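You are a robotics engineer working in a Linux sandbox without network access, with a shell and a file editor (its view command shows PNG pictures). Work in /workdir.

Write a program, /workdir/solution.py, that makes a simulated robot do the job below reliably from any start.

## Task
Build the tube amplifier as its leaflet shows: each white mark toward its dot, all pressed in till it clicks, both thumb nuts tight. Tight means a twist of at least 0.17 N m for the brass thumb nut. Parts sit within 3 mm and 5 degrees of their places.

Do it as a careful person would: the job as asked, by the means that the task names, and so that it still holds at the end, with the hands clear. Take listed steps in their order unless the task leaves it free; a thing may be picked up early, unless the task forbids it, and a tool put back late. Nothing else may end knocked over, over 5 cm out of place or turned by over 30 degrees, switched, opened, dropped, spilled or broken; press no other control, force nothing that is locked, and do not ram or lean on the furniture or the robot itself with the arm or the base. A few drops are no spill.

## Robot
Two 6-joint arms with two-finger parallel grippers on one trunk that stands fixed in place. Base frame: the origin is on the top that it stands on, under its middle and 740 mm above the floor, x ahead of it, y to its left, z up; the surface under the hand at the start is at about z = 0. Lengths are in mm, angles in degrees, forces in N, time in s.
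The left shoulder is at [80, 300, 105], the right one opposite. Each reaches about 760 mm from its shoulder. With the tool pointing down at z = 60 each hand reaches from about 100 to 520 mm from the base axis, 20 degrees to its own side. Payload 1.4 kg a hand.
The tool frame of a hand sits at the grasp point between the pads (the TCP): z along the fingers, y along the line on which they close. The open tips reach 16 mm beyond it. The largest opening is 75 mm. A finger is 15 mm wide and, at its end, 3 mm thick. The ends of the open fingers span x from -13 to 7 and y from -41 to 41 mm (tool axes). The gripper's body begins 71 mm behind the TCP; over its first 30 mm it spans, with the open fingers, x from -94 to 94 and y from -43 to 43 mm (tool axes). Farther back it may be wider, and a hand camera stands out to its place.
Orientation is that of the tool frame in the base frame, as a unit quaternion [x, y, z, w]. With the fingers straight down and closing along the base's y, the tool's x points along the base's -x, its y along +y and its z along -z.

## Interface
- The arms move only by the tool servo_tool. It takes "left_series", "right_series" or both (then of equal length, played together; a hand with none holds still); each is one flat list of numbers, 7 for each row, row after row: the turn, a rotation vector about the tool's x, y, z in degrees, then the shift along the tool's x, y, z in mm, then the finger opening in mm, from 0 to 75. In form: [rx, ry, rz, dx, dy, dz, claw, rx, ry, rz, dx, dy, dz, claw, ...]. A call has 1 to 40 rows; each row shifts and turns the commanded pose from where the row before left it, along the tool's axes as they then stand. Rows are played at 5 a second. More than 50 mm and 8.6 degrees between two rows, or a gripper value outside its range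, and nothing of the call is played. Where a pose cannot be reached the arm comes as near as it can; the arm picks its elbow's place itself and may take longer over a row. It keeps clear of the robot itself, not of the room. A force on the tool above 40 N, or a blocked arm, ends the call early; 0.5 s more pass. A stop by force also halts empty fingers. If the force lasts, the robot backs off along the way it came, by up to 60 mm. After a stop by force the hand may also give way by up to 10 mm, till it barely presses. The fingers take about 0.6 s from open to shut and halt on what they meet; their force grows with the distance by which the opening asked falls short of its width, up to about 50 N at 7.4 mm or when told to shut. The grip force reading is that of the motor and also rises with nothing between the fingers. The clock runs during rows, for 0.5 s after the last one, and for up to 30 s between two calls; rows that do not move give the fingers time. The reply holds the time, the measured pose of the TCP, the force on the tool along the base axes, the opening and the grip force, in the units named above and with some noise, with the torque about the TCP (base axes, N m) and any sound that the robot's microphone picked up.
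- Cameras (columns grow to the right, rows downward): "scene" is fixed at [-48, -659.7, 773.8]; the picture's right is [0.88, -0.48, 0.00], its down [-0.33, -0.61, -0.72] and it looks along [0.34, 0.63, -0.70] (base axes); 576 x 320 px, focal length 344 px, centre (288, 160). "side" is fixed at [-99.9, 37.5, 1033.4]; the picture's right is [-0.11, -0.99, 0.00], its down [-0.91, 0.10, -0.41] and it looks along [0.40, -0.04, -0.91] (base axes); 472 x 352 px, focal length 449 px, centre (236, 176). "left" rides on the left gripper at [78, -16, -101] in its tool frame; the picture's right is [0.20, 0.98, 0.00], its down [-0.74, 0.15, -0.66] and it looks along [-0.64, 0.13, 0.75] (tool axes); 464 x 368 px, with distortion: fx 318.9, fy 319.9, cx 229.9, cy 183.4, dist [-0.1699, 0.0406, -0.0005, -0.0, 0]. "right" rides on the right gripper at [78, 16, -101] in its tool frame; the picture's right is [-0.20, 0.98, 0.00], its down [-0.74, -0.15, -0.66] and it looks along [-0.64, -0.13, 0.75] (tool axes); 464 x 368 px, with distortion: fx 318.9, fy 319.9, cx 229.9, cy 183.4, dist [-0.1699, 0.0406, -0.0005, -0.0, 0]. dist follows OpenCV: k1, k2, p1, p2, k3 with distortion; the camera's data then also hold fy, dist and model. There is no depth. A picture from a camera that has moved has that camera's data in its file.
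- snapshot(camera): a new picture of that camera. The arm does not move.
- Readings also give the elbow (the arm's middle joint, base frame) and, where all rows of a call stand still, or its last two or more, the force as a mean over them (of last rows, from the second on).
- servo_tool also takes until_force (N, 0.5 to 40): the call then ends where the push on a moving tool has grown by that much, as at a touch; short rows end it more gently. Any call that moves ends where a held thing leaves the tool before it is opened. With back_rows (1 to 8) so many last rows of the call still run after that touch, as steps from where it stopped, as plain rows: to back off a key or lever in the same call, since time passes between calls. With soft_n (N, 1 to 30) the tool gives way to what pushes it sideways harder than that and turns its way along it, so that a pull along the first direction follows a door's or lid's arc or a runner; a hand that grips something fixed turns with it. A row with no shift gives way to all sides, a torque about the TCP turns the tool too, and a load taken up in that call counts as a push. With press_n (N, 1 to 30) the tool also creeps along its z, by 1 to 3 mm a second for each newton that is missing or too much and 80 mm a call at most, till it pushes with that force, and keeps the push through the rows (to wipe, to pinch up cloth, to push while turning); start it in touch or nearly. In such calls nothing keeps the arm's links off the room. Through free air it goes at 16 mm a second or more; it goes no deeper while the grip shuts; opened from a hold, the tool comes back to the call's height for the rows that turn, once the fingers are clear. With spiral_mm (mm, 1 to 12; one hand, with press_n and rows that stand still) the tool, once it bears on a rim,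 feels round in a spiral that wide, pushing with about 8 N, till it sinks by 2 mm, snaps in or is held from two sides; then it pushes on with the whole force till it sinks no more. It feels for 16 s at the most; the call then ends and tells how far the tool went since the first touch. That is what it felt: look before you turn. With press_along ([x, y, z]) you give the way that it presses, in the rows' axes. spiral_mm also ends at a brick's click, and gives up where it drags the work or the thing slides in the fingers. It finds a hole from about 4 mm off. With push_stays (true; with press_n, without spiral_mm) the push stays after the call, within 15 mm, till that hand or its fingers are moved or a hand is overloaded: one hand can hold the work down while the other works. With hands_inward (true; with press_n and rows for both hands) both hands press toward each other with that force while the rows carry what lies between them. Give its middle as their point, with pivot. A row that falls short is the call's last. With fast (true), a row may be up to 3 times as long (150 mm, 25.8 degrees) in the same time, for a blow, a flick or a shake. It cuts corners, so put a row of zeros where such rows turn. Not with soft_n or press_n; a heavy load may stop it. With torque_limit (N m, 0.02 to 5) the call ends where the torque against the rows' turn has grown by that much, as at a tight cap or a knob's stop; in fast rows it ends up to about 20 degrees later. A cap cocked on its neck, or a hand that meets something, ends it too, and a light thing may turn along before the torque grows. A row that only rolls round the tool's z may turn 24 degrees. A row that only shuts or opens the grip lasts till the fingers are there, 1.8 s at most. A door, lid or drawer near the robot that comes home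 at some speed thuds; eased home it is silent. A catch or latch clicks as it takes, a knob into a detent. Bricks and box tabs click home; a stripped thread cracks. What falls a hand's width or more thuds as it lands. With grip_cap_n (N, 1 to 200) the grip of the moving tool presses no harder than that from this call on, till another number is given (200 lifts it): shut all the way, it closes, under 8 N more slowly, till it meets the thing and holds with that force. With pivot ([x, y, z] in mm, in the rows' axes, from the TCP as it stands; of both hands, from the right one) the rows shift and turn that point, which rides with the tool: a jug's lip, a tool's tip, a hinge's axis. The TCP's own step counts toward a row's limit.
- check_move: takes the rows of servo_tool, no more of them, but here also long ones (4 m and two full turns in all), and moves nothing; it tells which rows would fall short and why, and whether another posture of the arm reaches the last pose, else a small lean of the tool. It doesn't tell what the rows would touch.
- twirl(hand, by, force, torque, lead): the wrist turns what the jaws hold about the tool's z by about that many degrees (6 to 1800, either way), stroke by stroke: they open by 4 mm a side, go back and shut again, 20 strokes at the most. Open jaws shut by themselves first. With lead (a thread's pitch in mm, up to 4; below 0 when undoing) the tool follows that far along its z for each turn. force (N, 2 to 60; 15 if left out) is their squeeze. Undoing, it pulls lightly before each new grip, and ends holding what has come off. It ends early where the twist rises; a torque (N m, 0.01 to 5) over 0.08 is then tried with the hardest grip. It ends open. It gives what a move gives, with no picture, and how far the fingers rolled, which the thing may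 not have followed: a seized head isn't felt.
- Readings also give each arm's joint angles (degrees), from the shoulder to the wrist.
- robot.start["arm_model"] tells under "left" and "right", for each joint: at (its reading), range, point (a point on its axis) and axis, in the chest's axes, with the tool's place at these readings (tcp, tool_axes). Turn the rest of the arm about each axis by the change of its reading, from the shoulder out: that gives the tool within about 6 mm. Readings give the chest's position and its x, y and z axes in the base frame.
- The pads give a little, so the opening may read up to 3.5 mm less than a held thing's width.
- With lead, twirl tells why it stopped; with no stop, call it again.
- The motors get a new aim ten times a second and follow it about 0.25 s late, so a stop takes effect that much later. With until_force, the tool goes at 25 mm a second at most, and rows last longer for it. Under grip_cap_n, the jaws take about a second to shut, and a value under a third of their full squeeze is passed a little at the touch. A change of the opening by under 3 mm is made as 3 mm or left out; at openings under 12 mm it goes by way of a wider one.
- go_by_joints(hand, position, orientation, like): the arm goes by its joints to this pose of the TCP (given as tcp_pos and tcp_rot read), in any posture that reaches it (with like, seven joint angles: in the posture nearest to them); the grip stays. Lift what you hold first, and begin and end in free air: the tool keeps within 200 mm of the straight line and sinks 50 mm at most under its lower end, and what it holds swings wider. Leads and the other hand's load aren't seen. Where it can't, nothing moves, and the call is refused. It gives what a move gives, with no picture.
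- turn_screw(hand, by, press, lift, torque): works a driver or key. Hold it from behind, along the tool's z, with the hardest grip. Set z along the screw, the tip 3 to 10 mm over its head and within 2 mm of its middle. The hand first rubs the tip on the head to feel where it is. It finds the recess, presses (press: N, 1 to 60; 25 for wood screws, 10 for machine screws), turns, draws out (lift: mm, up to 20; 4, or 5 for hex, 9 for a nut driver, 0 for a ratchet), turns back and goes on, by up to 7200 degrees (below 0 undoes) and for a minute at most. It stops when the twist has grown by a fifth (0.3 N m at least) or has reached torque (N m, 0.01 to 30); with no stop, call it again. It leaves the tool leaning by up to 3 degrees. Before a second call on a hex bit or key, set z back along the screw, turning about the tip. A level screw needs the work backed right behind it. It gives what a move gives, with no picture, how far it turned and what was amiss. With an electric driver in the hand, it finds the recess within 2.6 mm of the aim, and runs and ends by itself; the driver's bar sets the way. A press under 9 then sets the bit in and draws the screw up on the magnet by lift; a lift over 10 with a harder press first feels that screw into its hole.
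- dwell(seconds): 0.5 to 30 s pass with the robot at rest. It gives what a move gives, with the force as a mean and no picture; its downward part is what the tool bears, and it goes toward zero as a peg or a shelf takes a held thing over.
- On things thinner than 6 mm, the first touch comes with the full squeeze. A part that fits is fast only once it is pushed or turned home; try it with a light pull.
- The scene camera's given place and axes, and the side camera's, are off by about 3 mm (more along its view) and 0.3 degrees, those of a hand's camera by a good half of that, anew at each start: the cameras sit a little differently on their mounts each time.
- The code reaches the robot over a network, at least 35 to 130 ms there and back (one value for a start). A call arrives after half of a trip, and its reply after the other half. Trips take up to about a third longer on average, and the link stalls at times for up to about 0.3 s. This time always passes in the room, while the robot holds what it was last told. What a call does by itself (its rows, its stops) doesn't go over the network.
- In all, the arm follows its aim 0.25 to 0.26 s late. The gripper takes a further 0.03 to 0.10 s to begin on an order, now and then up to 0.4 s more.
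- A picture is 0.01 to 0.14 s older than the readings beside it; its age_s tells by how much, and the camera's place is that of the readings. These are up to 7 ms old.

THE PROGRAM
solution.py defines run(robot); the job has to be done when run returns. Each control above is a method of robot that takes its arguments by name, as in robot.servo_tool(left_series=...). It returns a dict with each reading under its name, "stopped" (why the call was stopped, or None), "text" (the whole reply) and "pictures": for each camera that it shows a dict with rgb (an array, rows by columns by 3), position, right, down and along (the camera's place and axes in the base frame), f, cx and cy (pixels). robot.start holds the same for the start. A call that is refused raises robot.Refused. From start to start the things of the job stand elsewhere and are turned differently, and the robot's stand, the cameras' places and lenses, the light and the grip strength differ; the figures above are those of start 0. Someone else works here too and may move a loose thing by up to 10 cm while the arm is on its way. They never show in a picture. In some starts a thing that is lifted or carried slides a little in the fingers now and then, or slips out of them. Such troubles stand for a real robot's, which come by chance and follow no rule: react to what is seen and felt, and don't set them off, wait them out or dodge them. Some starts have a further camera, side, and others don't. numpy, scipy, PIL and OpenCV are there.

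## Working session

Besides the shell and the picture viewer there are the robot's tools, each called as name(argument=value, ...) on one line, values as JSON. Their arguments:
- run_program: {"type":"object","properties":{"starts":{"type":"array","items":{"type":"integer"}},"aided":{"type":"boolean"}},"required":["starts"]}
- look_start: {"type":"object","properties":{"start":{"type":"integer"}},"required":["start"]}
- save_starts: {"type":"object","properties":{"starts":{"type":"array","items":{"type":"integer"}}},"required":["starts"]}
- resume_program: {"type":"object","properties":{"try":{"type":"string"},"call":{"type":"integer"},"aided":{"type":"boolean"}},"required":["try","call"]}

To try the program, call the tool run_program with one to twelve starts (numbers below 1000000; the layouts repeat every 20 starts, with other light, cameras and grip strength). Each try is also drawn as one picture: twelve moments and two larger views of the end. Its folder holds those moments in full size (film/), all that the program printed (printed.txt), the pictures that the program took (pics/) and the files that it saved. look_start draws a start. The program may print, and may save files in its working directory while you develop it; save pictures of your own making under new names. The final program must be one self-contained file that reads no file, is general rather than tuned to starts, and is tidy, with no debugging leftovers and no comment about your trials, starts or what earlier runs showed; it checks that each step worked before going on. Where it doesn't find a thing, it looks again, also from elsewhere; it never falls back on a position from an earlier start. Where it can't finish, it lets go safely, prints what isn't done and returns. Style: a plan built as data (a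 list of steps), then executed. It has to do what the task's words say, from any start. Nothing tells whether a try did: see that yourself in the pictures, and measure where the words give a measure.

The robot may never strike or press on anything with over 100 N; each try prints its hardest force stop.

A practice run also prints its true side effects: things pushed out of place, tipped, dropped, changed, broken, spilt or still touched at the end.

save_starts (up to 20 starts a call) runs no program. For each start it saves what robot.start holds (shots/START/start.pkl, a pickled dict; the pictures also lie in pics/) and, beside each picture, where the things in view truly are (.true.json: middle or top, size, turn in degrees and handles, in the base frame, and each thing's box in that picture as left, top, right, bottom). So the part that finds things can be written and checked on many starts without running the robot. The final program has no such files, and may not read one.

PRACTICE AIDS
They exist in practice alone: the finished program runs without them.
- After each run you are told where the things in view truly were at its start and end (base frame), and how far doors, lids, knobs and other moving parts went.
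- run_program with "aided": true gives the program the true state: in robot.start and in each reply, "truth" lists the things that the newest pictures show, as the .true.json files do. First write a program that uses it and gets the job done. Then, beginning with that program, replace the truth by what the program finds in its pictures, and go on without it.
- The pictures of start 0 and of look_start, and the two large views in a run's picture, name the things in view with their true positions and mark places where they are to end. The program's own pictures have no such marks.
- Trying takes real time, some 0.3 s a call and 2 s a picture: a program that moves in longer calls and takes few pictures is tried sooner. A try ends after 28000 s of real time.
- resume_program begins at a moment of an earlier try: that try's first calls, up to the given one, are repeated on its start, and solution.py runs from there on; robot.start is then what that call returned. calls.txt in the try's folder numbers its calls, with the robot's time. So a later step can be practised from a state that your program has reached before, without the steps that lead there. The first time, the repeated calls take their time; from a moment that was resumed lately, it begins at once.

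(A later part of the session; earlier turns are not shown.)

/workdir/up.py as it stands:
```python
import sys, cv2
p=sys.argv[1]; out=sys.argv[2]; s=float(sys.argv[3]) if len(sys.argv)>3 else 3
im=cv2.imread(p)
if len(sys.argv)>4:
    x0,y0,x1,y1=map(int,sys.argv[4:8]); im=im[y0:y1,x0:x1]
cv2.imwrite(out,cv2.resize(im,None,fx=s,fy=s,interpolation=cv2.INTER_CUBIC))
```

```bash
cd /workdir; python3 - <<'E'
import cv2, numpy as np
ims=[cv2.imread(f'shots/{s}/pics/000_side.png') for s in range(20)]
print([i.shape for i in ims])
ims=[cv2.resize(i,(400,300)) for i in ims]
cv2.imwrite('v/a.png',np.vstack([np.hstack(ims[r*5:r*5+5]) for r in range(4)]))
import pickle
for s in range(20):
    d=pickle.load(open(f'shots/{s}/start.pkl','rb'))
    print(s,[(c,p['rgb'].shape[:2],p['f'],np.round(p['position']).tolist()) for c,p in d['pictures'].items() if c in('scene','side')], d['pictures']['left']['f'],d['pictures']['left']['rgb'].shape, d['pictures']['left']['dist'][:2])
E
```

```text
[(352, 472, 3), (352, 472, 3), (352, 472, 3), (352, 472, 3), (352, 472, 3), (352, 472, 3), (352, 472, 3), (352, 472, 3), (352, 472, 3), (352, 472, 3), (352, 472, 3), (352, 472, 3), (352, 472, 3), (352, 472, 3), (352, 472, 3), (352, 472, 3), (352, 472, 3), (352, 472, 3), (352, 472, 3), (352, 472, 3)]
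0 [('scene', (320, 576), 344.3, [-48.0, -660.0, 774.0]), ('side', (352, 472), 449.1, [-100.0, 38.0, 1033.0])] 318.9 (368, 464, 3) [-0.1699  0.0406]
1 [('scene', (320, 576), 439.6, [-176.0, -742.0, 1144.0]), ('side', (352, 472), 435.7, [-29.0, 40.0, 1063.0])] 318.9 (368, 464, 3) [-0.1699  0.0406]
2 [('scene', (320, 576), 323.8, [65.0, -580.0, 884.0]), ('side', (352, 472), 381.2, [86.0, 54.0, 1084.0])] 318.9 (368, 464, 3) [-0.1699  0.0406]
3 [('scene', (320, 576), 439.6, [-119.0, 983.0, 848.0]), ('side', (352, 472), 408.6, [-6.0, 44.0, 1071.0])] 318.9 (368, 464, 3) [-0.1699  0.0406]
4 [('scene', (320, 576), 439.6, [-56.0, -766.0, 1172.0]), ('side', (352, 472), 430.2, [289.0, 34.0, 1110.0])] 318.9 (368, 464, 3) [-0.1699  0.0406]
5 [('scene', (320, 576), 326.4, [41.0, -536.0, 916.0]), ('side', (352, 472), 424.5, [-36.0, 56.0, 1049.0])] 318.9 (368, 464, 3) [-0.1699  0.0406]
6 [('scene', (320, 576), 439.6, [-454.0, -848.0, 840.0]), ('side', (352, 472), 483.6, [-57.0, -20.0, 1057.0])] 318.9 (368, 464, 3) [-0.1699  0.0406]
7 [('scene', (320, 576), 439.6, [-245.0, -754.0, 1093.0]), ('side', (352, 472), 408.3, [55.0, 37.0, 1084.0])] 318.9 (368, 464, 3) [-0.1699  0.0406]
8 [('scene', (320, 576), 321.9, [102.0, -598.0, 887.0]), ('side', (352, 472), 483.6, [-73.0, -2.0, 1045.0])] 318.9 (368, 464, 3) [-0.1699  0.0406]
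9 [('scene', (320, 576), 439.6, [-305.0, 1128.0, 1277.0]), ('side', (352, 472), 384.8, [20.0, 75.0, 1079.0])] 318.9 (368, 464, 3) [-0.1699  0.0406]
10 [('scene', (320, 576), 358.9, [-100.0, -632.0, 781.0]), ('side', (352, 472), 369.1, [-22.0, 99.0, 1074.0])] 318.9 (368, 464, 3) [-0.1699  0.0406]
11 [('scene', (320, 576), 346.9, [-86.0, -607.0, 805.0]), ('side', (352, 472), 396.4, [28.0, 53.0, 1076.0])] 318.9 (368, 464, 3) [-0.1699  0.0406]
12 [('scene', (320, 576), 439.6, [-179.0, -834.0, 1073.0]), ('side', (352, 472), 395.4, [-48.0, 86.0, 1054.0])] 318.9 (368, 464, 3) [-0.1699  0.0406]
13 [('scene', (320, 576), 344.3, [-71.0, -651.0, 778.0]), ('side', (352, 472), 381.8, [47.0, 92.0, 1068.0])] 318.9 (368, 464, 3) [-0.1699  0.0406]
14 [('scene', (320, 576), 370.4, [-151.0, -673.0, 693.0]), ('side', (352, 472), 392.7, [104.0, 45.0, 1095.0])] 318.9 (368, 464, 3) [-0.1699  0.0406]
15 [('scene', (320, 576), 324.3, [86.0, -585.0, 898.0]), ('side', (352, 472), 468.6, [-65.0, 23.0, 1051.0])] 318.9 (368, 464, 3) [-0.1699  0.0406]
16 [('scene', (320, 576), 439.6, [-115.0, -852.0, 1076.0]), ('side', (352, 472), 443.3, [364.0, 105.0, 1095.0])] 318.9 (368, 464, 3) [-0.1699  0.0406]
17 [('scene', (320, 576), 329.7, [34.0, -562.0, 901.0]), ('side', (352, 472), 407.8, [-10.0, 54.0, 1067.0])] 318.9 (368, 464, 3) [-0.1699  0.0406]
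18 [('scene', (320, 576), 439.6, [-244.0, -1089.0, 1372.0]), ('side', (352, 472), 384.0, [76.0, 64.0, 1088.0])] 318.9 (368, 464, 3) [-0.1699  0.0406]
19 [('scene', (320, 576), 330.8, [24.0, -568.0, 893.0]), ('side', (352, 472), 430.0, [346.0, 84.0, 1099.0])] 318.9 (368, 464, 3) [-0.1699  0.0406]
```

View /workdir/v/a.png

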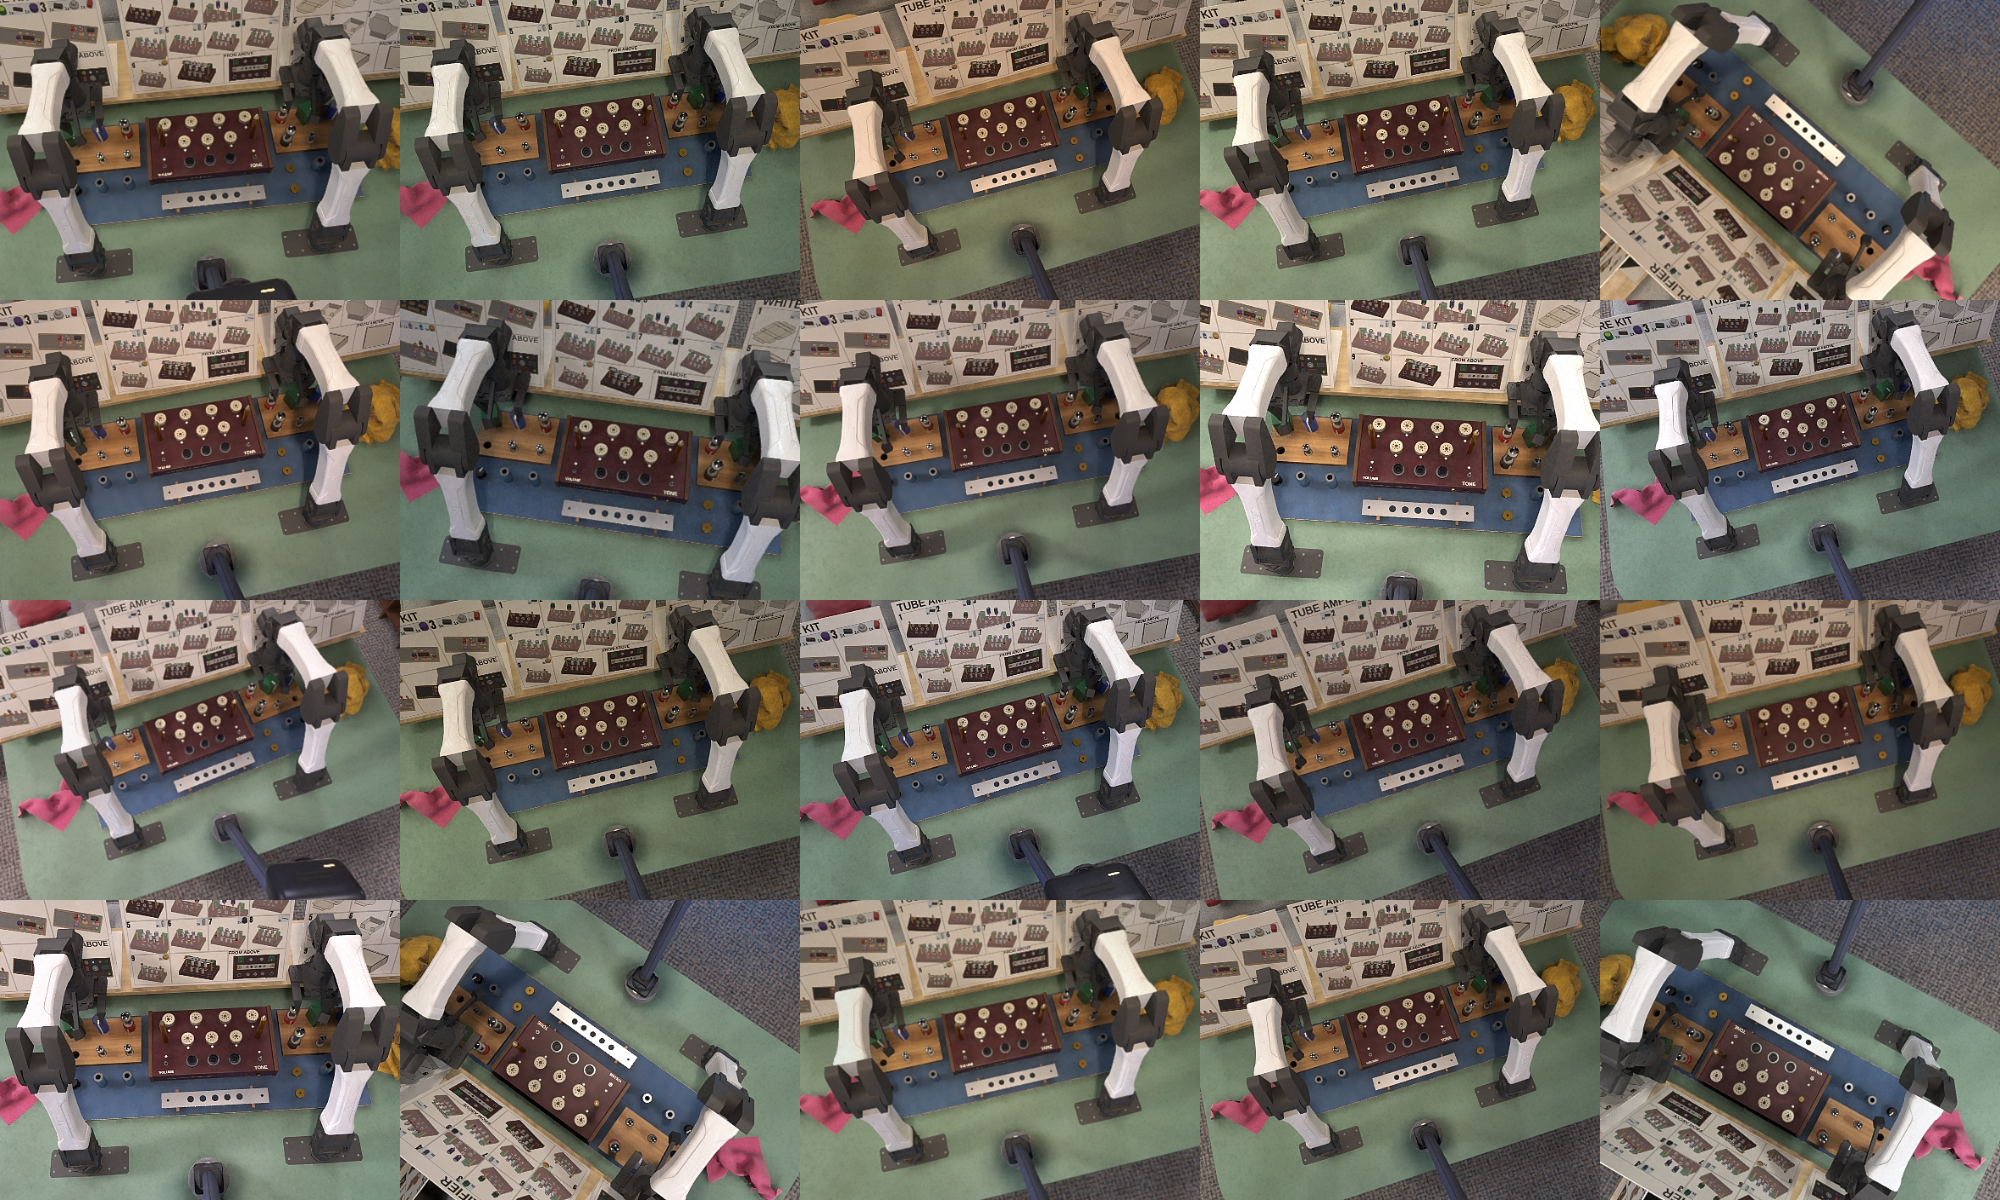

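```bash
mkdir -p /workdir/dev; cd /workdir
cat > dev/kin.py <<'E'
import numpy as np
from scipy.spatial.transform import Rotation as Rot
def rv(v): return Rot.from_rotvec(np.radians(v)).as_matrix()
def rvec(R): return np.degrees(Rot.from_matrix(R).as_rotvec())
DOWN=np.diag([-1.,1,-1])
def tool_R(yaw,tilt,roll=0): return rv([0,0,yaw])@rv([0,-tilt,0])@rv([roll,0,0])@DOWN
class Kin:
    def __init__(s,m,chest):
        k=[0,1,3,4,5,6]
        s.at=np.array(m['at'])[k]; s.rng=np.array(m['range'])[k]
        s.pt=np.array(m['point'])[k]+chest; a=np.array(m['axis'])[k]; s.ax=a/np.linalg.norm(a,axis=1)[:,None]
        s.tcp=np.array(m['tcp'])+chest; s.R=Rot.from_matrix(np.array(m['tool_axes']).T).as_matrix()
    def fk(s,q,jac=False):
        R=np.eye(3); t=np.zeros(3); P=[];A=[]
        for i in range(6):
            P.append(R@s.pt[i]+t); A.append(R@s.ax[i])
            Ri=rv(s.ax[i]*(q[i]-s.at[i])); t=t+R@(s.pt[i]-Ri@s.pt[i]); R=R@Ri
        p=R@s.tcp+t
        if not jac: return p,R@s.R
        A=np.array(A);P=np.array(P)
        return p,R@s.R,np.vstack([np.cross(A,p-P).T*np.pi/180,A.T])
    def ik(s,p,R,q=None):
        q=s.at.copy() if q is None else q.copy()
        for _ in range(50):
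            pp,RR,J=s.fk(q,True); e=np.r_[p-pp,rvec(R@RR.T)]
            if abs(e).max()<1e-3: return q
            d=np.linalg.solve(J.T@J+1e-3*np.eye(6),J.T@e); q+=d*min(1,20/abs(d).max())
        return None
    def margin(s,q): return min((q-s.rng[:,0]).min(),(s.rng[:,1]-q).min()) if q is not None else -99
E
cat > solution.py <<'E'
import sys, pickle, time, os
sys.path.insert(0,'/workdir/dev')
import numpy as np
from scipy.spatial.transform import Rotation as Rot
def rv(v): return Rot.from_rotvec(np.radians(v)).as_matrix()
def rvec(R): return np.degrees(Rot.from_matrix(R).as_rotvec())
DOWN=np.diag([-1.,1,-1])
def tool_R(yaw,tilt,roll=0): return rv([0,0,yaw])@rv([0,-tilt,0])@rv([roll,0,0])@DOWN
def run(robot):
    print(os.getcwd(), os.path.exists('/workdir/dev/kin.py'))
    last=[robot.start]; log=[]
    def pose(h): return np.array(last[0][h+'_tcp_pos']),Rot.from_quat(last[0][h+'_tcp_rot']).as_matrix()
    def show(h,tag):
        p,R=pose(h); print(tag,h,p,np.round(rvec(R@DOWN.T),2),last[0][h+'_contact_force'],last[0]['t'],last[0]['stopped'],list(last[0].get('pictures',{})))
    def move(h,p1,R1,step=20,g=75):
        p0,R0=pose(h); p1=np.array(p1,float); w=rvec(R0.T@R1)
        n=int(max(np.linalg.norm(p1-p0)/step,np.linalg.norm(w)/6))+1; rows=[]
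        for i in range(n):
            Ri=R0@rv(w*i/n); rows+=list(w/n)+list(Ri.T@(p1-p0)/n)+[g]
        last[0]=robot.servo_tool(**{h+'_series':[float(x) for x in rows]})
        print(' want',p1,np.round(rvec(R1@DOWN.T),2)); show(h,'  got')
    def snap(c):
        r=robot.snapshot(camera=c); log.append(r); return r
    for i in range(3):
        last[0]=robot.servo_tool(right_series=[0,0,0,0,0,0,75]*2); show('right','zero'); show('left','zero')
    print(last[0]['text'])
    print(robot.check_move(right_series=[0,0,0,0,0,-100,75])['text'])
    move('right',[380,-296,160],tool_R(0,10))
    move('left',[380,296,160],tool_R(0,10))
    move('right',[330,-296,240],tool_R(0,25))
    move('left',[330,296,240],tool_R(0,25))
    r=snap('right'); print(r['text'], r.keys()); print(r.get('truth'))
    snap('left'); snap('side')
    for p,R in [([330,-100,260],tool_R(10,25)),([400,-30,280],tool_R(10,35)),([480,60,300],tool_R(10,35)),([480,-110,300],tool_R(10,35)),([450,-110,230],tool_R(10,35)),([450,60,230],tool_R(10,35)),([300,-30,240],tool_R(10,15)),([250,-30,220],tool_R(10,10)),([250,-200,180],tool_R(10,0)),([300,-330,160],tool_R(0,0))]:
        move('right',p,R); snap('right')
    pickle.dump(log,open('log.pkl','wb'))
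E
cd dev; python3 - <<'E'
import pickle, numpy as np
from kin import *
d=pickle.load(open('../shots/0/start.pkl','rb'))
K={h:Kin(d['arm_model'][h],np.array(d['chest position'])) for h in('left','right')}
for h,p,yaw in [('left',(415,90,140),0),('left',(415,10,150),0),('left',(415,10,150),-30),('right',(415,-150,140),0),('right',(355,-30,170),0),('right',(355,-30,170),30),('left',(355,100,185),-34),('right',(355,-160,185),25),('left',(420,348,110),17),('right',(420,-408,110),0),('right',(265,-408,20),-20)]:
    print(h,p,yaw,[(t,round(K[h].margin(K[h].ik(np.array(p,float),tool_R(yaw,t))))) for t in (0,5,10,15,20,25,30)])
E
```

```text
left (415, 90, 140) 0 [(0, -13), (5, -2), (10, 6), (15, 14), (20, 21), (25, 28), (30, 34)]
left (415, 10, 150) 0 [(0, -99), (5, -99), (10, -99), (15, -4), (20, 7), (25, 16), (30, 24)]
left (415, 10, 150) -30 [(0, -99), (5, -99), (10, -99), (15, 2), (20, 15), (25, 24), (30, 34)]
right (415, -150, 140) 0 [(0, -4), (5, 4), (10, 11), (15, 18), (20, 25), (25, 31), (30, 38)]
right (355, -30, 170) 0 [(0, -19), (5, -9), (10, -1), (15, 5), (20, 11), (25, 17), (30, 23)]
right (355, -30, 170) 30 [(0, -99), (5, -9), (10, 1), (15, 10), (20, 18), (25, 25), (30, 33)]
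left (355, 100, 185) -34 [(0, -12), (5, -4), (10, 3), (15, 11), (20, 18), (25, 24), (30, 31)]
right (355, -160, 185) 25 [(0, -7), (5, 0), (10, 6), (15, 12), (20, 19), (25, 25), (30, 31)]
left (420, 348, 110) 17 [(0, 8), (5, 14), (10, 21), (15, 28), (20, 34), (25, 41), (30, 48)]
right (420, -408, 110) 0 [(0, 6), (5, 13), (10, 20), (15, 26), (20, 33), (25, 40), (30, 46)]
right (265, -408, 20) -20 [(0, 37), (5, 42), (10, 43), (15, 39), (20, 35), (25, 30), (30, 26)]
```

run_program(starts=[0], aided=true)

```text
start 0: the program ran to its end; ended at 29 s after 31 calls; force stops 0; side effects: none; picture: runs/003_start0/film.png
truly, at the start (base frame, mm): amplifier chassis middle [355.0, -30.0, 97.0], turned -90.0 degrees; guard bar middle [203.0, -30.0, 24.0], turned -90.0 degrees; output transformer middle [420.0, 348.0, 47.0], turned -73.0 degrees; can capacitor middle [420.0, 273.0, 49.0], turned -87.0 degrees; red-based power tube middle [420.0, 198.0, 58.0], turned -101.0 degrees; control knob middle [265.0, 348.0, 20.0], turned -115.0 degrees; output transformer middle [420.0, -333.0, 47.0], turned -68.0 degrees; can capacitor middle [420.0, -408.0, 49.0], turned -82.0 degrees; red-based power tube middle [420.0, -258.0, 58.0], turned -96.0 degrees; control knob middle [265.0, -408.0, 20.0], turned -110.0 degrees; black-based rectifier tube middle [345.0, -258.0, 64.0], turned -63.0 degrees; small tube middle [345.0, 198.0, 37.0], turned -77.0 degrees; tube shield middle [265.0, 273.0, 36.0], turned -91.0 degrees; small tube middle [345.0, 273.0, 37.0], turned -105.0 degrees; tube shield middle [265.0, -333.0, 36.0], turned -119.0 degrees; small tube middle [345.0, -333.0, 37.0], turned -72.0 degrees
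truly, at the end (base frame, mm): amplifier chassis middle [355.0, -30.0, 97.0], turned -90.0 degrees; guard bar middle [203.0, -30.0, 24.0], turned -90.0 degrees; output transformer middle [420.0, 348.0, 47.0], turned -73.0 degrees; can capacitor middle [420.0, 273.0, 49.0], turned -87.0 degrees; red-based power tube middle [420.0, 198.0, 58.0], turned -101.0 degrees; control knob middle [265.0, 348.0, 20.0], turned -115.0 degrees; output transformer middle [420.0, -333.0, 47.0], turned -68.0 degrees; can capacitor middle [420.0, -408.0, 49.0], turned -82.0 degrees; red-based power tube middle [420.0, -258.0, 58.0], turned -96.0 degrees; control knob middle [265.0, -408.0, 20.0], turned -110.0 degrees; black-based rectifier tube middle [345.0, -258.0, 64.0], turned -63.0 degrees; small tube middle [345.0, 198.0, 37.0], turned -77.0 degrees; tube shield middle [265.0, 273.0, 36.0], turned -91.0 degrees; small tube middle [345.0, 273.0, 37.0], turned -105.0 degrees; tube shield middle [265.0, -333.0, 36.0], turned -119.0 degrees; small tube middle [345.0, -333.0, 37.0], turned -72.0 degrees
76.0], 'yaw': -82.0, 'tilt': 0, 'foot_top_z': [12.0, 87.0]}, {'name': 'red-based power tube', 'centre': [420.0, -258.0, 58.0], 'size': [33.0, 33.0, 94.0], 'yaw': -96.0, 'tilt': 0, 'foot_top_z': [12.0, 105.0]}, {'name': 'control knob', 'centre': [265.0, -408.0, 20.0], 'size': [28.0, 28.0, 22.0], 'yaw': -110.0, 'tilt': 0, 'foot_top_z': [9.0, 31.0]}, {'name': 'black-based rectifier tube', 'centre': [345.0, -258.0, 64.0], 'size': [33.0, 33.0, 106.0], 'yaw': -63.0, 'tilt': 0, 'foot_top_z': [12.0, 117.0]}, {'name': 'small tube', 'centre': [345.0, 198.0, 37.0], 'size': [21.0, 21.0, 56.0], 'yaw': -77.0, 'tilt': 0, 'foot_top_z': [9.0, 65.0]}, {'name': 'tube shield', 'centre': [265.0, 273.0, 36.0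], 'size': [28.0, 28.0, 53.0], 'yaw': -91.0, 'tilt': 0, 'foot_top_z': [9.0, 62.0]}, {'name': 'small tube', 'centre': [345.0, 273.0, 37.0], 'size': [21.0, 21.0, 56.0], 'yaw': -105.0, 'tilt': 0, 'foot_top_z': [9.0, 65.0]}, {'name': 'tube shield', 'centre': [265.0, -333.0, 36.0], 'size': [28.0, 28.0, 53.0], 'yaw': -119.0, 'tilt': 0, 'foot_top_z': [9.0, 62.0]}, {'name': 'small tube', 'centre': [345.0, -333.0, 37.0], 'size': [21.0, 21.0, 56.0], 'yaw': -72.0, 'tilt': 0, 'foot_top_z': [9.0, 65.0]}]
 want [ 330. -100.  260.] [  2.18 -24.94   9.84]
  got right [324.2 -97.5 260.3] [  2.55 -24.99   9.72] [-2.1, -2.3, -3.7] 11.8 None []
 want [400. -30. 280.] [  3.05 -34.91   9.69]
  got right [385.6 -43.1 279. ] [  3.03 -33.4    9.54] [0.7, -1.1, 1.5] 13.8 None []
 want [480.  60. 300.] [  3.05 -34.91   9.69]
  got right [388.9 -40.1 276.8] [  3.14 -33.65   9.9 ] [-0.6, -0.2, -0.3] 14.9 None []
 want [ 480. -110.  300.] [  3.05 -34.91   9.69]
  got right [410.9 -58.5 281.3] [  2.91 -34.6    9.67] [1.5, 1.5, 2.1] 16.1 None []
 want [ 450. -110.  230.] [  3.05 -34.91   9.69]
  got right [ 451.2 -108.5  227.7] [  2.68 -34.24   9.67] [2.6, 3.0, 1.9] 17.9 None []
 want [450.  60. 230.] [  3.05 -34.91   9.69]
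  got right [448.3   2.7 238.6] [  4.55 -36.43  10.04] [-2.3, -1.0, 0.2] 20.1 None []
 want [300. -30. 240.] [  1.31 -14.96   9.94]
  got right [403.5  -9.3 232.3] [  2.67 -29.23   9.63] [-3.6, -2.9, -4.5] 21.5 None []
 want [250. -30. 220.] [ 0.87 -9.97  9.97]
  got right [357.4 -15.2 219.1] [  1.5  -22.87  10.17] [2.4, 2.7, 0.5] 23.0 None []
 want [ 250. -200.  180.] [ 0.  0. 10.]
  got right [ 255.7 -190.2  185.3] [ 0.92 -1.95 10.21] [2.9, 2.0, 2.3] 26.0 None []
 want [ 300. -330.  160.] [0. 0. 0.]
  got right [ 293.3 -331.5  158.3] [ 0.23  1.15 -0.34] [-3.6, 0.4, -1.7] 28.4 None []
```

```bash
cd /workdir; ls runs/003_start0 runs/003_start0/pics runs/003_start0/film | tr '\n' ' '; cut -c1-260 runs/003_start0/printed.txt | head -80; head -c 1200 runs/003_start0/calls.txt; ls
```

```text
runs/003_start0: calls.txt film film.png log.pkl pics printed.txt solution.py  runs/003_start0/film: 00_0s.png 01_5s.png 02_5s.png 03_12s.png 04_12s.png 05_18s.png 06_18s.png 07_23s.png 08_23s.png 09_28s.png 10_28s.png 11_29s.png  runs/003_start0/pics: 000_left.json 000_left.png 000_right.json 000_right.png 000_scene.json 000_scene.png 000_side.json 000_side.png 010_right.json 010_right.png 011_left.json 011_left.png 012_side.json 012_side.png 015_right.json 015_right.png 017_right.json 017_right.png 019_right.json 019_right.png 021_right.json 021_right.png 024_right.json 024_right.png 026_right.json 026_right.png 028_right.json 028_right.png 031_right.json 031_right.png 033_right.json 033_right.png 036_right.json 036_right.png /workdir/runs/003_start0 True
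zero right [ 397.1 -296.4  126.2] [0.46 1.95 0.  ] [-0.3, 0.3, -0.1] 1.0 None []
zero left [394.2 296.3 123. ] [-0.34  1.95  0.  ] [1.2, 0.3, -0.3] 1.0 None []
zero right [ 397.1 -296.4  126.2] [0.46 1.95 0.  ] [0.6, 0.2, 0.5] 2.0 None []
zero left [394.2 296.3 123. ] [-0.34  1.95  0.  ] [0.2, 0.1, 0.2] 2.0 None []
zero right [ 397.1 -296.4  126.2] [0.46 1.95 0.  ] [-0.5, -0.2, 0.5] 3.1 None []
zero left [394.2 296.3 123. ] [-0.34  1.95  0.  ] [0.2, -0.3, -0.5] 3.1 None []
t: 3.1
left_tcp_pos: [394.2, 296.3, 123.0]
left_tcp_rot: [0.0, 1.0, -0.003, -0.017]
left_contact_force: [0.2, -0.3, -0.5]
left_mean force: [-0.08, 0.05, 0.04]
left_wrist_torque: [0.02, -0.01, 0.0]
left_opening: 75.0
left_finger_force: 0.1
left_joint angles: [0.4, 25.9, 0.0, 73.6, 82.5, 89.6, 0.4]
left_elbow: [195.1, 299.1, 343.1]
right_tcp_pos: [397.1, -296.4, 126.2]
right_tcp_rot: [0.0, 1.0, 0.004, -0.017]
right_contact_force: [-0.5, -0.2, 0.5]
right_mean force: [0.08, 0.12, -0.11]
right_wrist_torque: [-0.02, 0.02, 0.0]
right_opening: 75.0
right_finger_force: 0.1
right_joint angles: [0.4, 26.6, 0.0, 71.7, 83.7, 89.6, 0.4]
right_elbow: [198.0, -298.9, 341.0]
right joints allow a turn about the tool's z of: [120.0, -120.0]
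chest position: [-0.0, 0.2, 105.0]
chest axes: [[1.0, 0.0, 0.0], [0.0, 1.0, 0.0], [0.0, 0.0, 1.0]]
right hand would fall short: row 1 (row 1: joint 4 at its end (1 is at the shoulder); short by 82.0 mm and 0.0 degrees; no clear posture reaches the last pose from here; it does with the tool turned by [21.0, -21.0, -1.0] degrees about the base axes)
 want [ 380. -296.  160.] [  0. -10.   0.]
  got right [ 382.1 -297.3  160.1] [ 0.23 -9.76 -0.11] [4.4, 0.1, 1.8] 4.2 None []
 want [380. 296. 160.] [  0. -10.   0.]
  got left [380.5 294.1 157.2] [-0.11 -9.76  0.  ] [5.1, 0.2, 2.3] 5.3 None []
 want [ 330. -296.  240.] [  0. -25.   0.]
  got right [ 331.2 -297.7  237.2] [ -0.23 -25.18  -0.12] [-2.0, -0.2, -4.6] 6.9 None []
 want [330. 296. 240.] [  0. -25.   0.]
  got left [330.3 297.4 241.4] [  0.   -25.18   0.12] [3.1, 0.6, 2.4] 8.7 None []
taken dict_keys(['stopped', 'text', 'taken', 'truth', 'pictures'])
[{'name': 'amplifier chassis', 'centre': [355.0, -30.0, 97.0], 'size': [344.0, 194.0, 177.0], 'yaw': -90.0, 'tilt': 0, 'foot_top_z': [9.0, 186.0]}, {'name': 'guard bar', 'centre': [203.0, -30.0, 24.0], 'size': [284.0, 40.0, 5.0], 'yaw': -90.0, 'tilt': 0, 'foot
 want [ 330. -100.  260.] [  2.18 -24.94   9.84]
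  got right [324.2 -97.5 260.3] [  2.55 -24.99   9.72] [-2.1, -2.3, -3.7] 11.8 None []
 want [400. -30. 280.] [  3.05 -34.91   9.69]
  got right [385.6 -43.1 279. ] [  3.03 -33.4    9.54] [0.7, -1.1, 1.5] 13.8 None []
 want [480.  60. 300.] [  3.05 -34.91   9.69]
  got right [388.9 -40.1 276.8] [  3.14 -33.65   9.9 ] [-0.6, -0.2, -0.3] 14.9 None []
 want [ 480. -110.  300.] [  3.05 -34.91   9.69]
  got right [410.9 -58.5 281.3] [  2.91 -34.6    9.67] [1.5, 1.5, 2.1] 16.1 None []
 want [ 450. -110.  230.] [  3.05 -34.91   9.69]
  got right [ 451.2 -108.5  227.7] [  2.68 -34.24   9.67] [2.6, 3.0, 1.9] 17.9 None []
 want [450.  60. 230.] [  3.05 -34.91   9.69]
  got right [448.3   2.7 238.6] [  4.55 -36.43  10.04] [-2.3, -1.0, 0.2] 20.1 None []
 want [300. -30. 240.] [  1.31 -14.96   9.94]
  got right [403.5  -9.3 232.3] [  2.67 -29.23   9.63] [-3.6, -2.9, -4.5] 21.5 None []
 want [250. -30. 220.] [ 0.87 -9.97  9.97]
  got right [357.4 -15.2 219.1] [  1.5  -22.87  10.17] [2.4, 2.7, 0.5] 23.0 None []
 want [ 250. -200.  180.] [ 0.  0. 10.]
  got right [ 255.7 -190.2  185.3] [ 0.92 -1.95 10.21] [2.9, 2.0, 2.3] 26.0 None []
 want [ 300. -330.  160.] [0. 0. 0.]
  got right [ 293.3 -331.5  158.3] [ 0.23  1.15 -0.34] [-3.6, 0.4, -1.7] 28.4 None []
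1 1.0 s servo_tool
2 2.0 s servo_tool
3 3.1 s servo_tool
4 3.2 s check_move
5 4.2 s servo_tool
6 5.3 s servo_tool
7 6.9 s servo_tool
8 8.7 s servo_tool
9 8.8 s snapshot
10 9.0 s snapshot
11 9.2 s snapshot
12 11.8 s servo_tool
13 12.0 s snapshot
14 13.8 s servo_tool
15 14.1 s snapshot
16 14.9 s servo_tool
17 15.1 s snapshot
18 16.1 s servo_tool
19 16.3 s snapshot
20 17.9 s servo_tool
21 18.1 s snapshot
22 20.1 s servo_tool
23 20.2 s snapshot
24 21.5 s servo_tool
25 21.6 s snapshot
26 23.0 s servo_tool
27 23.1 s snapshot
28 26.0 s servo_tool
29 26.1 s snapshot
30 28.4 s servo_tool
31 28.5 s snapshot
dev
pics
runs
shots
solution.py
start0
up.py
v
```

```bash
cd /workdir; cat > mont.py <<'E'
import sys, cv2, numpy as np
out=sys.argv[1]; s=float(sys.argv[2]); cols=int(sys.argv[3]); ims=[]
for p in sys.argv[4:]:
    im=cv2.imread(p)
    if 'left' in p.split('/')[-1] or 'right' in p.split('/')[-1]: im=im[::-1,::-1]
    im=cv2.resize(np.ascontiguousarray(im),None,fx=s,fy=s,interpolation=cv2.INTER_CUBIC)
    cv2.putText(im,p.split('/')[-1][:-4],(3,14),0,0.5,(0,255,255),1); ims.append(im)
H=max(i.shape[0] for i in ims); W=max(i.shape[1] for i in ims)
ims=[cv2.copyMakeBorder(i,0,H-i.shape[0],0,W-i.shape[1],0) for i in ims]
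while len(ims)%cols: ims.append(ims[0]*0)
cv2.imwrite(out,np.vstack([np.hstack(ims[r:r+cols]) for r in range(0,len(ims),cols)]))
E
P=runs/003_start0/pics; python3 mont.py v/a.png 1.3 3 $P/0{10,15,21,24,26,28,31,33,36}_right.png; cd dev; python3 - <<'E'
import pickle, numpy as np
from kin import *
d=pickle.load(open('../shots/0/start.pkl','rb'))
K={h:Kin(d['arm_model'][h],np.array(d['chest position'])) for h in('left','right')}
for p,y,t in [((385,-43,279),10,34),((400,-30,280),10,35),((448,2,238),10,36),((403,-9,232),10,29),((357,-15,219),10,23)]:
    print(p,K['right'].ik(np.array(p,float),tool_R(y,t)).round(1))
E
```

```text
(385, -43, 279) [ 42.5  26.4  36.7  87.3 107.5  27.9]
(400, -30, 280) [ 42.7  36.5  19.   93.9 108.   27.7]Traceback (most recent call last):
  File "<stdin>", line 6, in <module>
AttributeError: 'NoneType' object has no attribute 'round'
```

View /workdir/v/a.png

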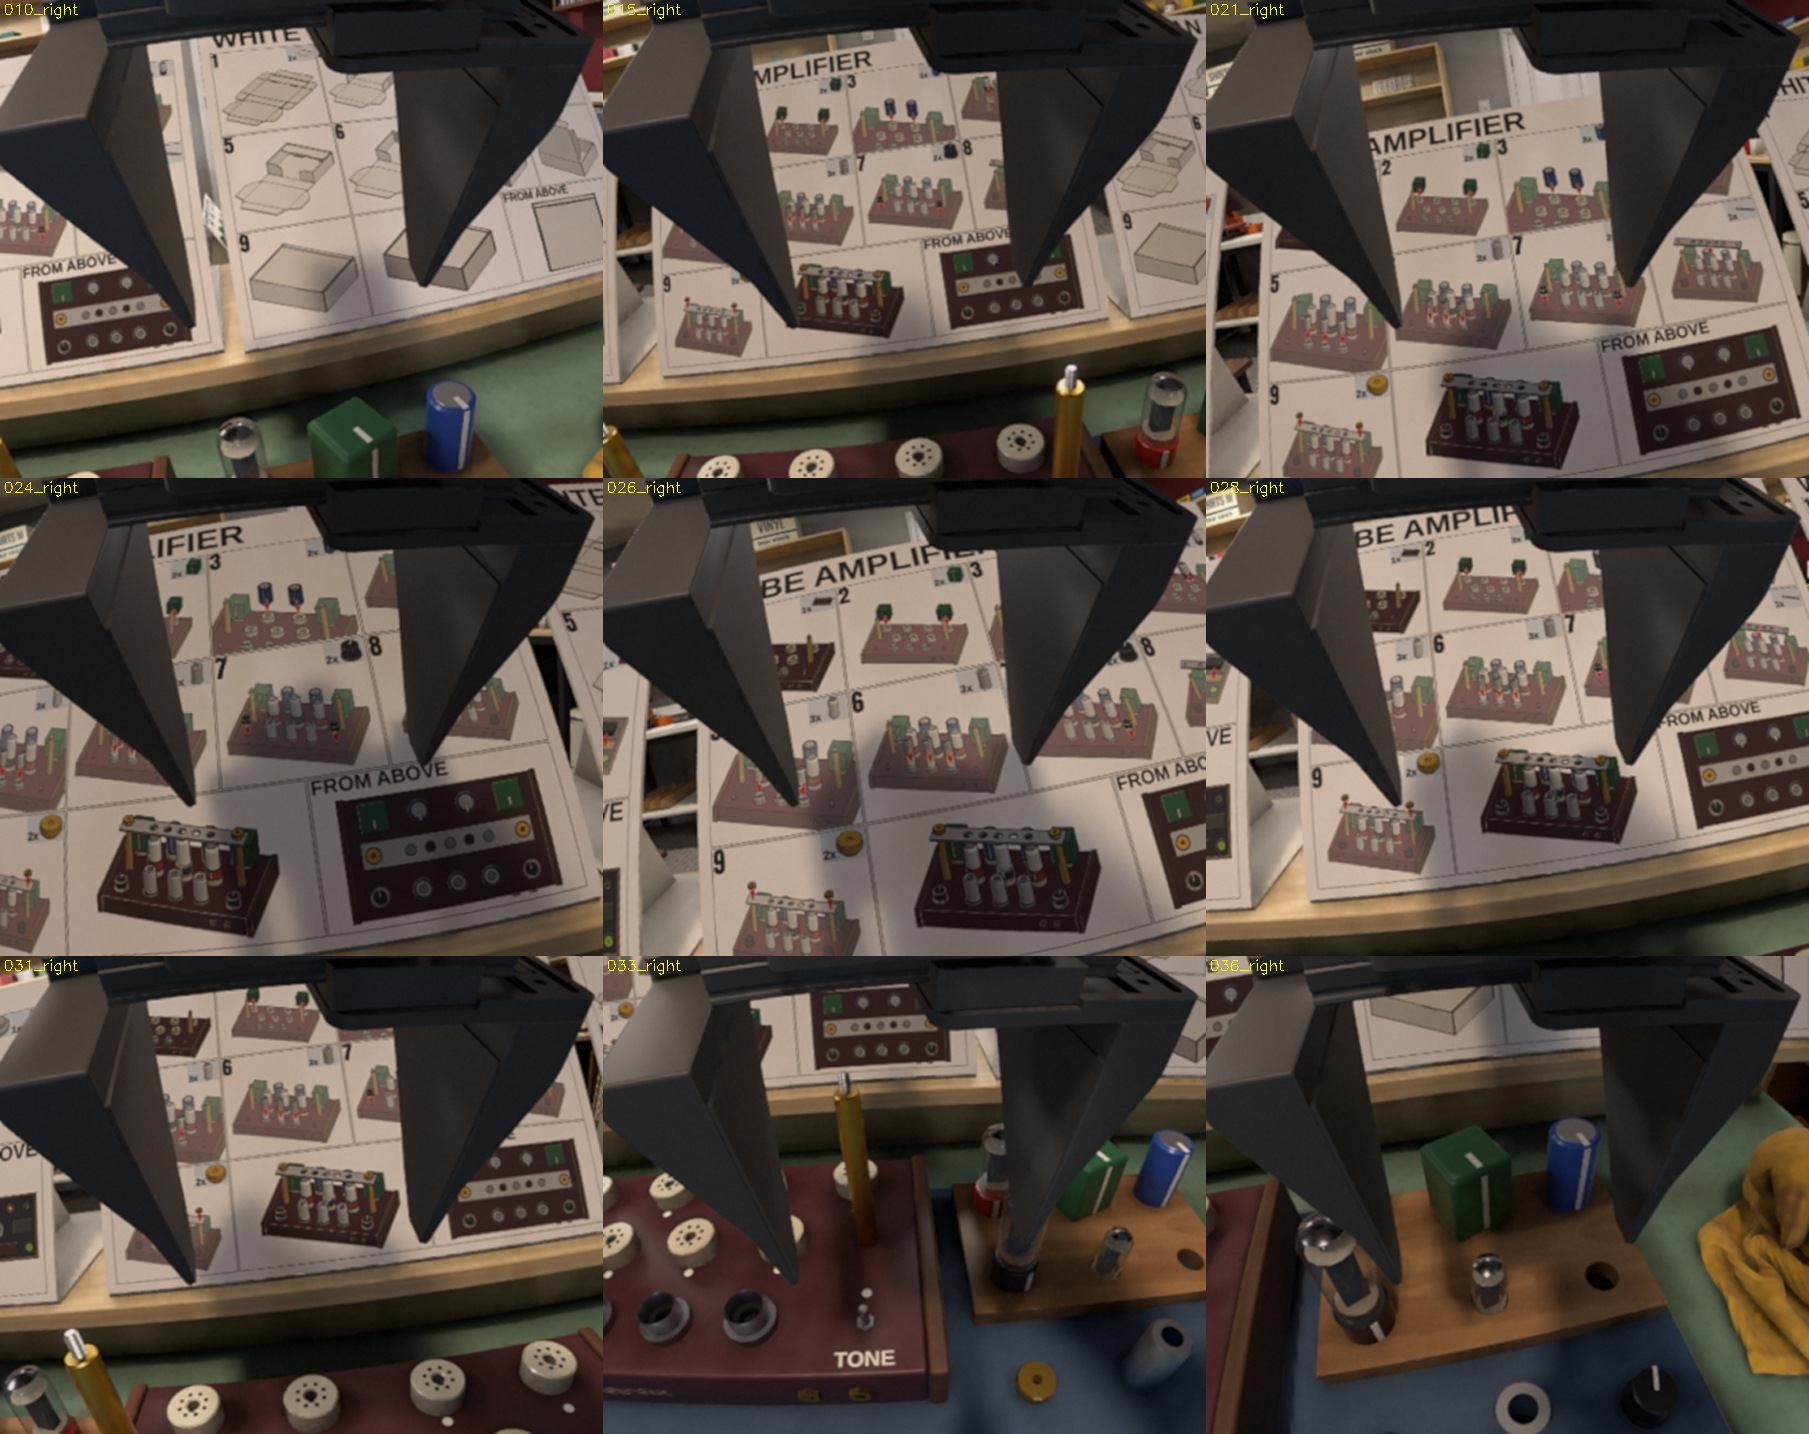

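```bash
cd /workdir
cat > dev/ex.py <<'E'
import pickle, numpy as np
from kin import *
class Ex:
    def __init__(s,robot,chest=None):
        s.r=robot; s.last=robot.start; s.log=[]; s.f=open('out.txt','w')
        d=pickle.load(open('/workdir/shots/0/start.pkl','rb'))
        s.K={h:Kin(d['arm_model'][h],np.array(d['chest position'])) for h in('left','right')}
        s.cmd={h:s.pose(h) for h in s.K}; s.g={h:s.last[h+'_opening'] for h in s.K}
    def p(s,*a): print(*a,file=s.f,flush=True)
    def pose(s,h): return np.array(s.last[h+'_tcp_pos']),Rot.from_quat(s.last[h+'_tcp_rot']).as_matrix()
    def move(s,h,p1,R1=None,step=20,g=None,rstep=6,hold=0,**kw):
        p0,R0=s.cmd[h]; p1=np.array(p1,float); R1=R0 if R1 is None else R1; w=rvec(R0.T@R1)
        if g is not None: s.g[h]=g
        m=s.K[h].margin(s.K[h].ik(p1,R1))
        if m<1: s.p('UNREACHABLE',h,p1,m); return
        n=int(max(np.linalg.norm(p1-p0)/step,np.linalg.norm(w)/rstep))+1; rows=[]
        for i in range(n):
            Ri=R0@rv(w*i/n); rows+=list(w/n)+list(Ri.T@(p1-p0)/n)+[s.g[h]]
        rows+=([0]*6+[s.g[h]])*hold
        s.last=s.r.servo_tool(**{h+'_series':[float(x) for x in rows]},**kw); s.cmd[h]=(p1,R1)
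        s.show(h)
    def show(s,h):
        p1,R1=s.cmd[h]; p,R=s.pose(h)
        s.p(s.last['t'],h,p1.round(1),'err',(p-p1).round(1),rvec(R@R1.T).round(1),'F',s.last[h+'_contact_force'],s.last[h+'_opening'],s.last[h+'_finger_force'],s.last['stopped'],{k:v for k,v in s.last.items() if not k.startswith(('left','right','chest','truth','text','pictures','stopped')) and k!='t'})
    def snap(s,c):
        r=s.r.snapshot(camera=c); s.log.append(dict(cam=c,pic=r['pictures'][c],truth=r.get('truth'),read={k:v for k,v in s.last.items() if k not in('pictures','truth')},cmd=dict(s.cmd))); return r
    def save(s): pickle.dump(s.log,open('log.pkl','wb'))
E
cat > solution.py <<'E'
import sys
sys.path.insert(0,'/workdir/dev')
from ex import *
def run(robot):
    e=Ex(robot)
    for h,s in(('left',1),('right',-1)):
        e.move(h,[370,s*296,170],tool_R(0,10)); e.move(h,[280,s*296,210],tool_R(0,10))
    for h,s in(('right',-1),('left',1)):
        Y=lambda y:-30+s*y
        for (x,y,z),yaw,t in [((260,230,200),0,5),((260,130,210),0,8),((260,60,190),10,8),((270,0,170),0,8),((310,0,150),0,10),((310,0,150),35,5),((310,0,150),70,10),((330,30,130),0,5),((330,30,130),-30,10),((370,30,140),0,15),((400,30,150),0,20),((400,30,150),30,15),((330,20,170),0,15),((250,0,150),0,0),((220,-40,140),30,0),((220,60,140),0,0),((240,130,130),0,0),((230,130,100),30,-5),((220,230,120),0,0),((260,250,110),0,0),((260,330,110),0,0),((320,330,140),0,0),((330,250,160),0,5),((380,300,150),0,10),((280,266,210),0,10)]:
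            e.move(h,[x,Y(y),z],tool_R(-s*yaw,t),hold=1); e.snap(h)
    e.move('right',[330,-170,260],tool_R(10,30))
    e.move('right',[440,-170,270],tool_R(10,48)); e.snap('right')
    e.move('right',[490,-170,290],tool_R(5,58)); e.snap('right')
    e.save()
E
```

```text
(no output)
```

run_program(starts=[8])

```text
start 8: the program ran to its end; ended at 91 s after 99 calls; force stops 0; side effects: none; picture: runs/004_start8/film.png
truly, at the start (base frame, mm): amplifier chassis middle [355.0, -30.0, 97.0], turned -90.0 degrees; guard bar middle [203.0, -30.0, 24.0], turned -90.0 degrees; output transformer middle [420.0, 348.0, 47.0], turned -73.0 degrees; can capacitor middle [420.0, 273.0, 49.0], turned -87.0 degrees; red-based power tube middle [420.0, 198.0, 58.0], turned -101.0 degrees; control knob middle [265.0, 348.0, 20.0], turned -115.0 degrees; output transformer middle [420.0, -333.0, 47.0], turned -68.0 degrees; can capacitor middle [420.0, -408.0, 49.0], turned -82.0 degrees; red-based power tube middle [420.0, -258.0, 58.0], turned -96.0 degrees; control knob middle [265.0, -408.0, 20.0], turned -110.0 degrees; black-based rectifier tube middle [345.0, -258.0, 64.0], turned -63.0 degrees; small tube middle [345.0, 198.0, 37.0], turned -77.0 degrees; tube shield middle [265.0, 273.0, 36.0], turned -91.0 degrees; small tube middle [345.0, 273.0, 37.0], turned -105.0 degrees; tube shield middle [265.0, -333.0, 36.0], turned -119.0 degrees; small tube middle [345.0, -333.0, 37.0], turned -72.0 degrees
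truly, at the end (base frame, mm): amplifier chassis middle [355.0, -30.0, 97.0], turned -90.0 degrees; guard bar middle [203.0, -30.0, 24.0], turned -90.0 degrees; output transformer middle [420.0, 348.0, 47.0], turned -73.0 degrees; can capacitor middle [420.0, 273.0, 49.0], turned -87.0 degrees; red-based power tube middle [420.0, 198.0, 58.0], turned -101.0 degrees; control knob middle [265.0, 348.0, 20.0], turned -115.0 degrees; output transformer middle [420.0, -333.0, 47.0], turned -68.0 degrees; can capacitor middle [420.0, -408.0, 49.0], turned -82.0 degrees; red-based power tube middle [420.0, -258.0, 58.0], turned -96.0 degrees; control knob middle [265.0, -408.0, 20.0], turned -110.0 degrees; black-based rectifier tube middle [345.0, -258.0, 64.0], turned -63.0 degrees; small tube middle [345.0, 198.0, 37.0], turned -77.0 degrees; tube shield middle [265.0, 273.0, 36.0], turned -91.0 degrees; small tube middle [345.0, 273.0, 37.0], turned -105.0 degrees; tube shield middle [265.0, -333.0, 36.0], turned -119.0 degrees; small tube middle [345.0, -333.0, 37.0], turned -72.0 degrees
```

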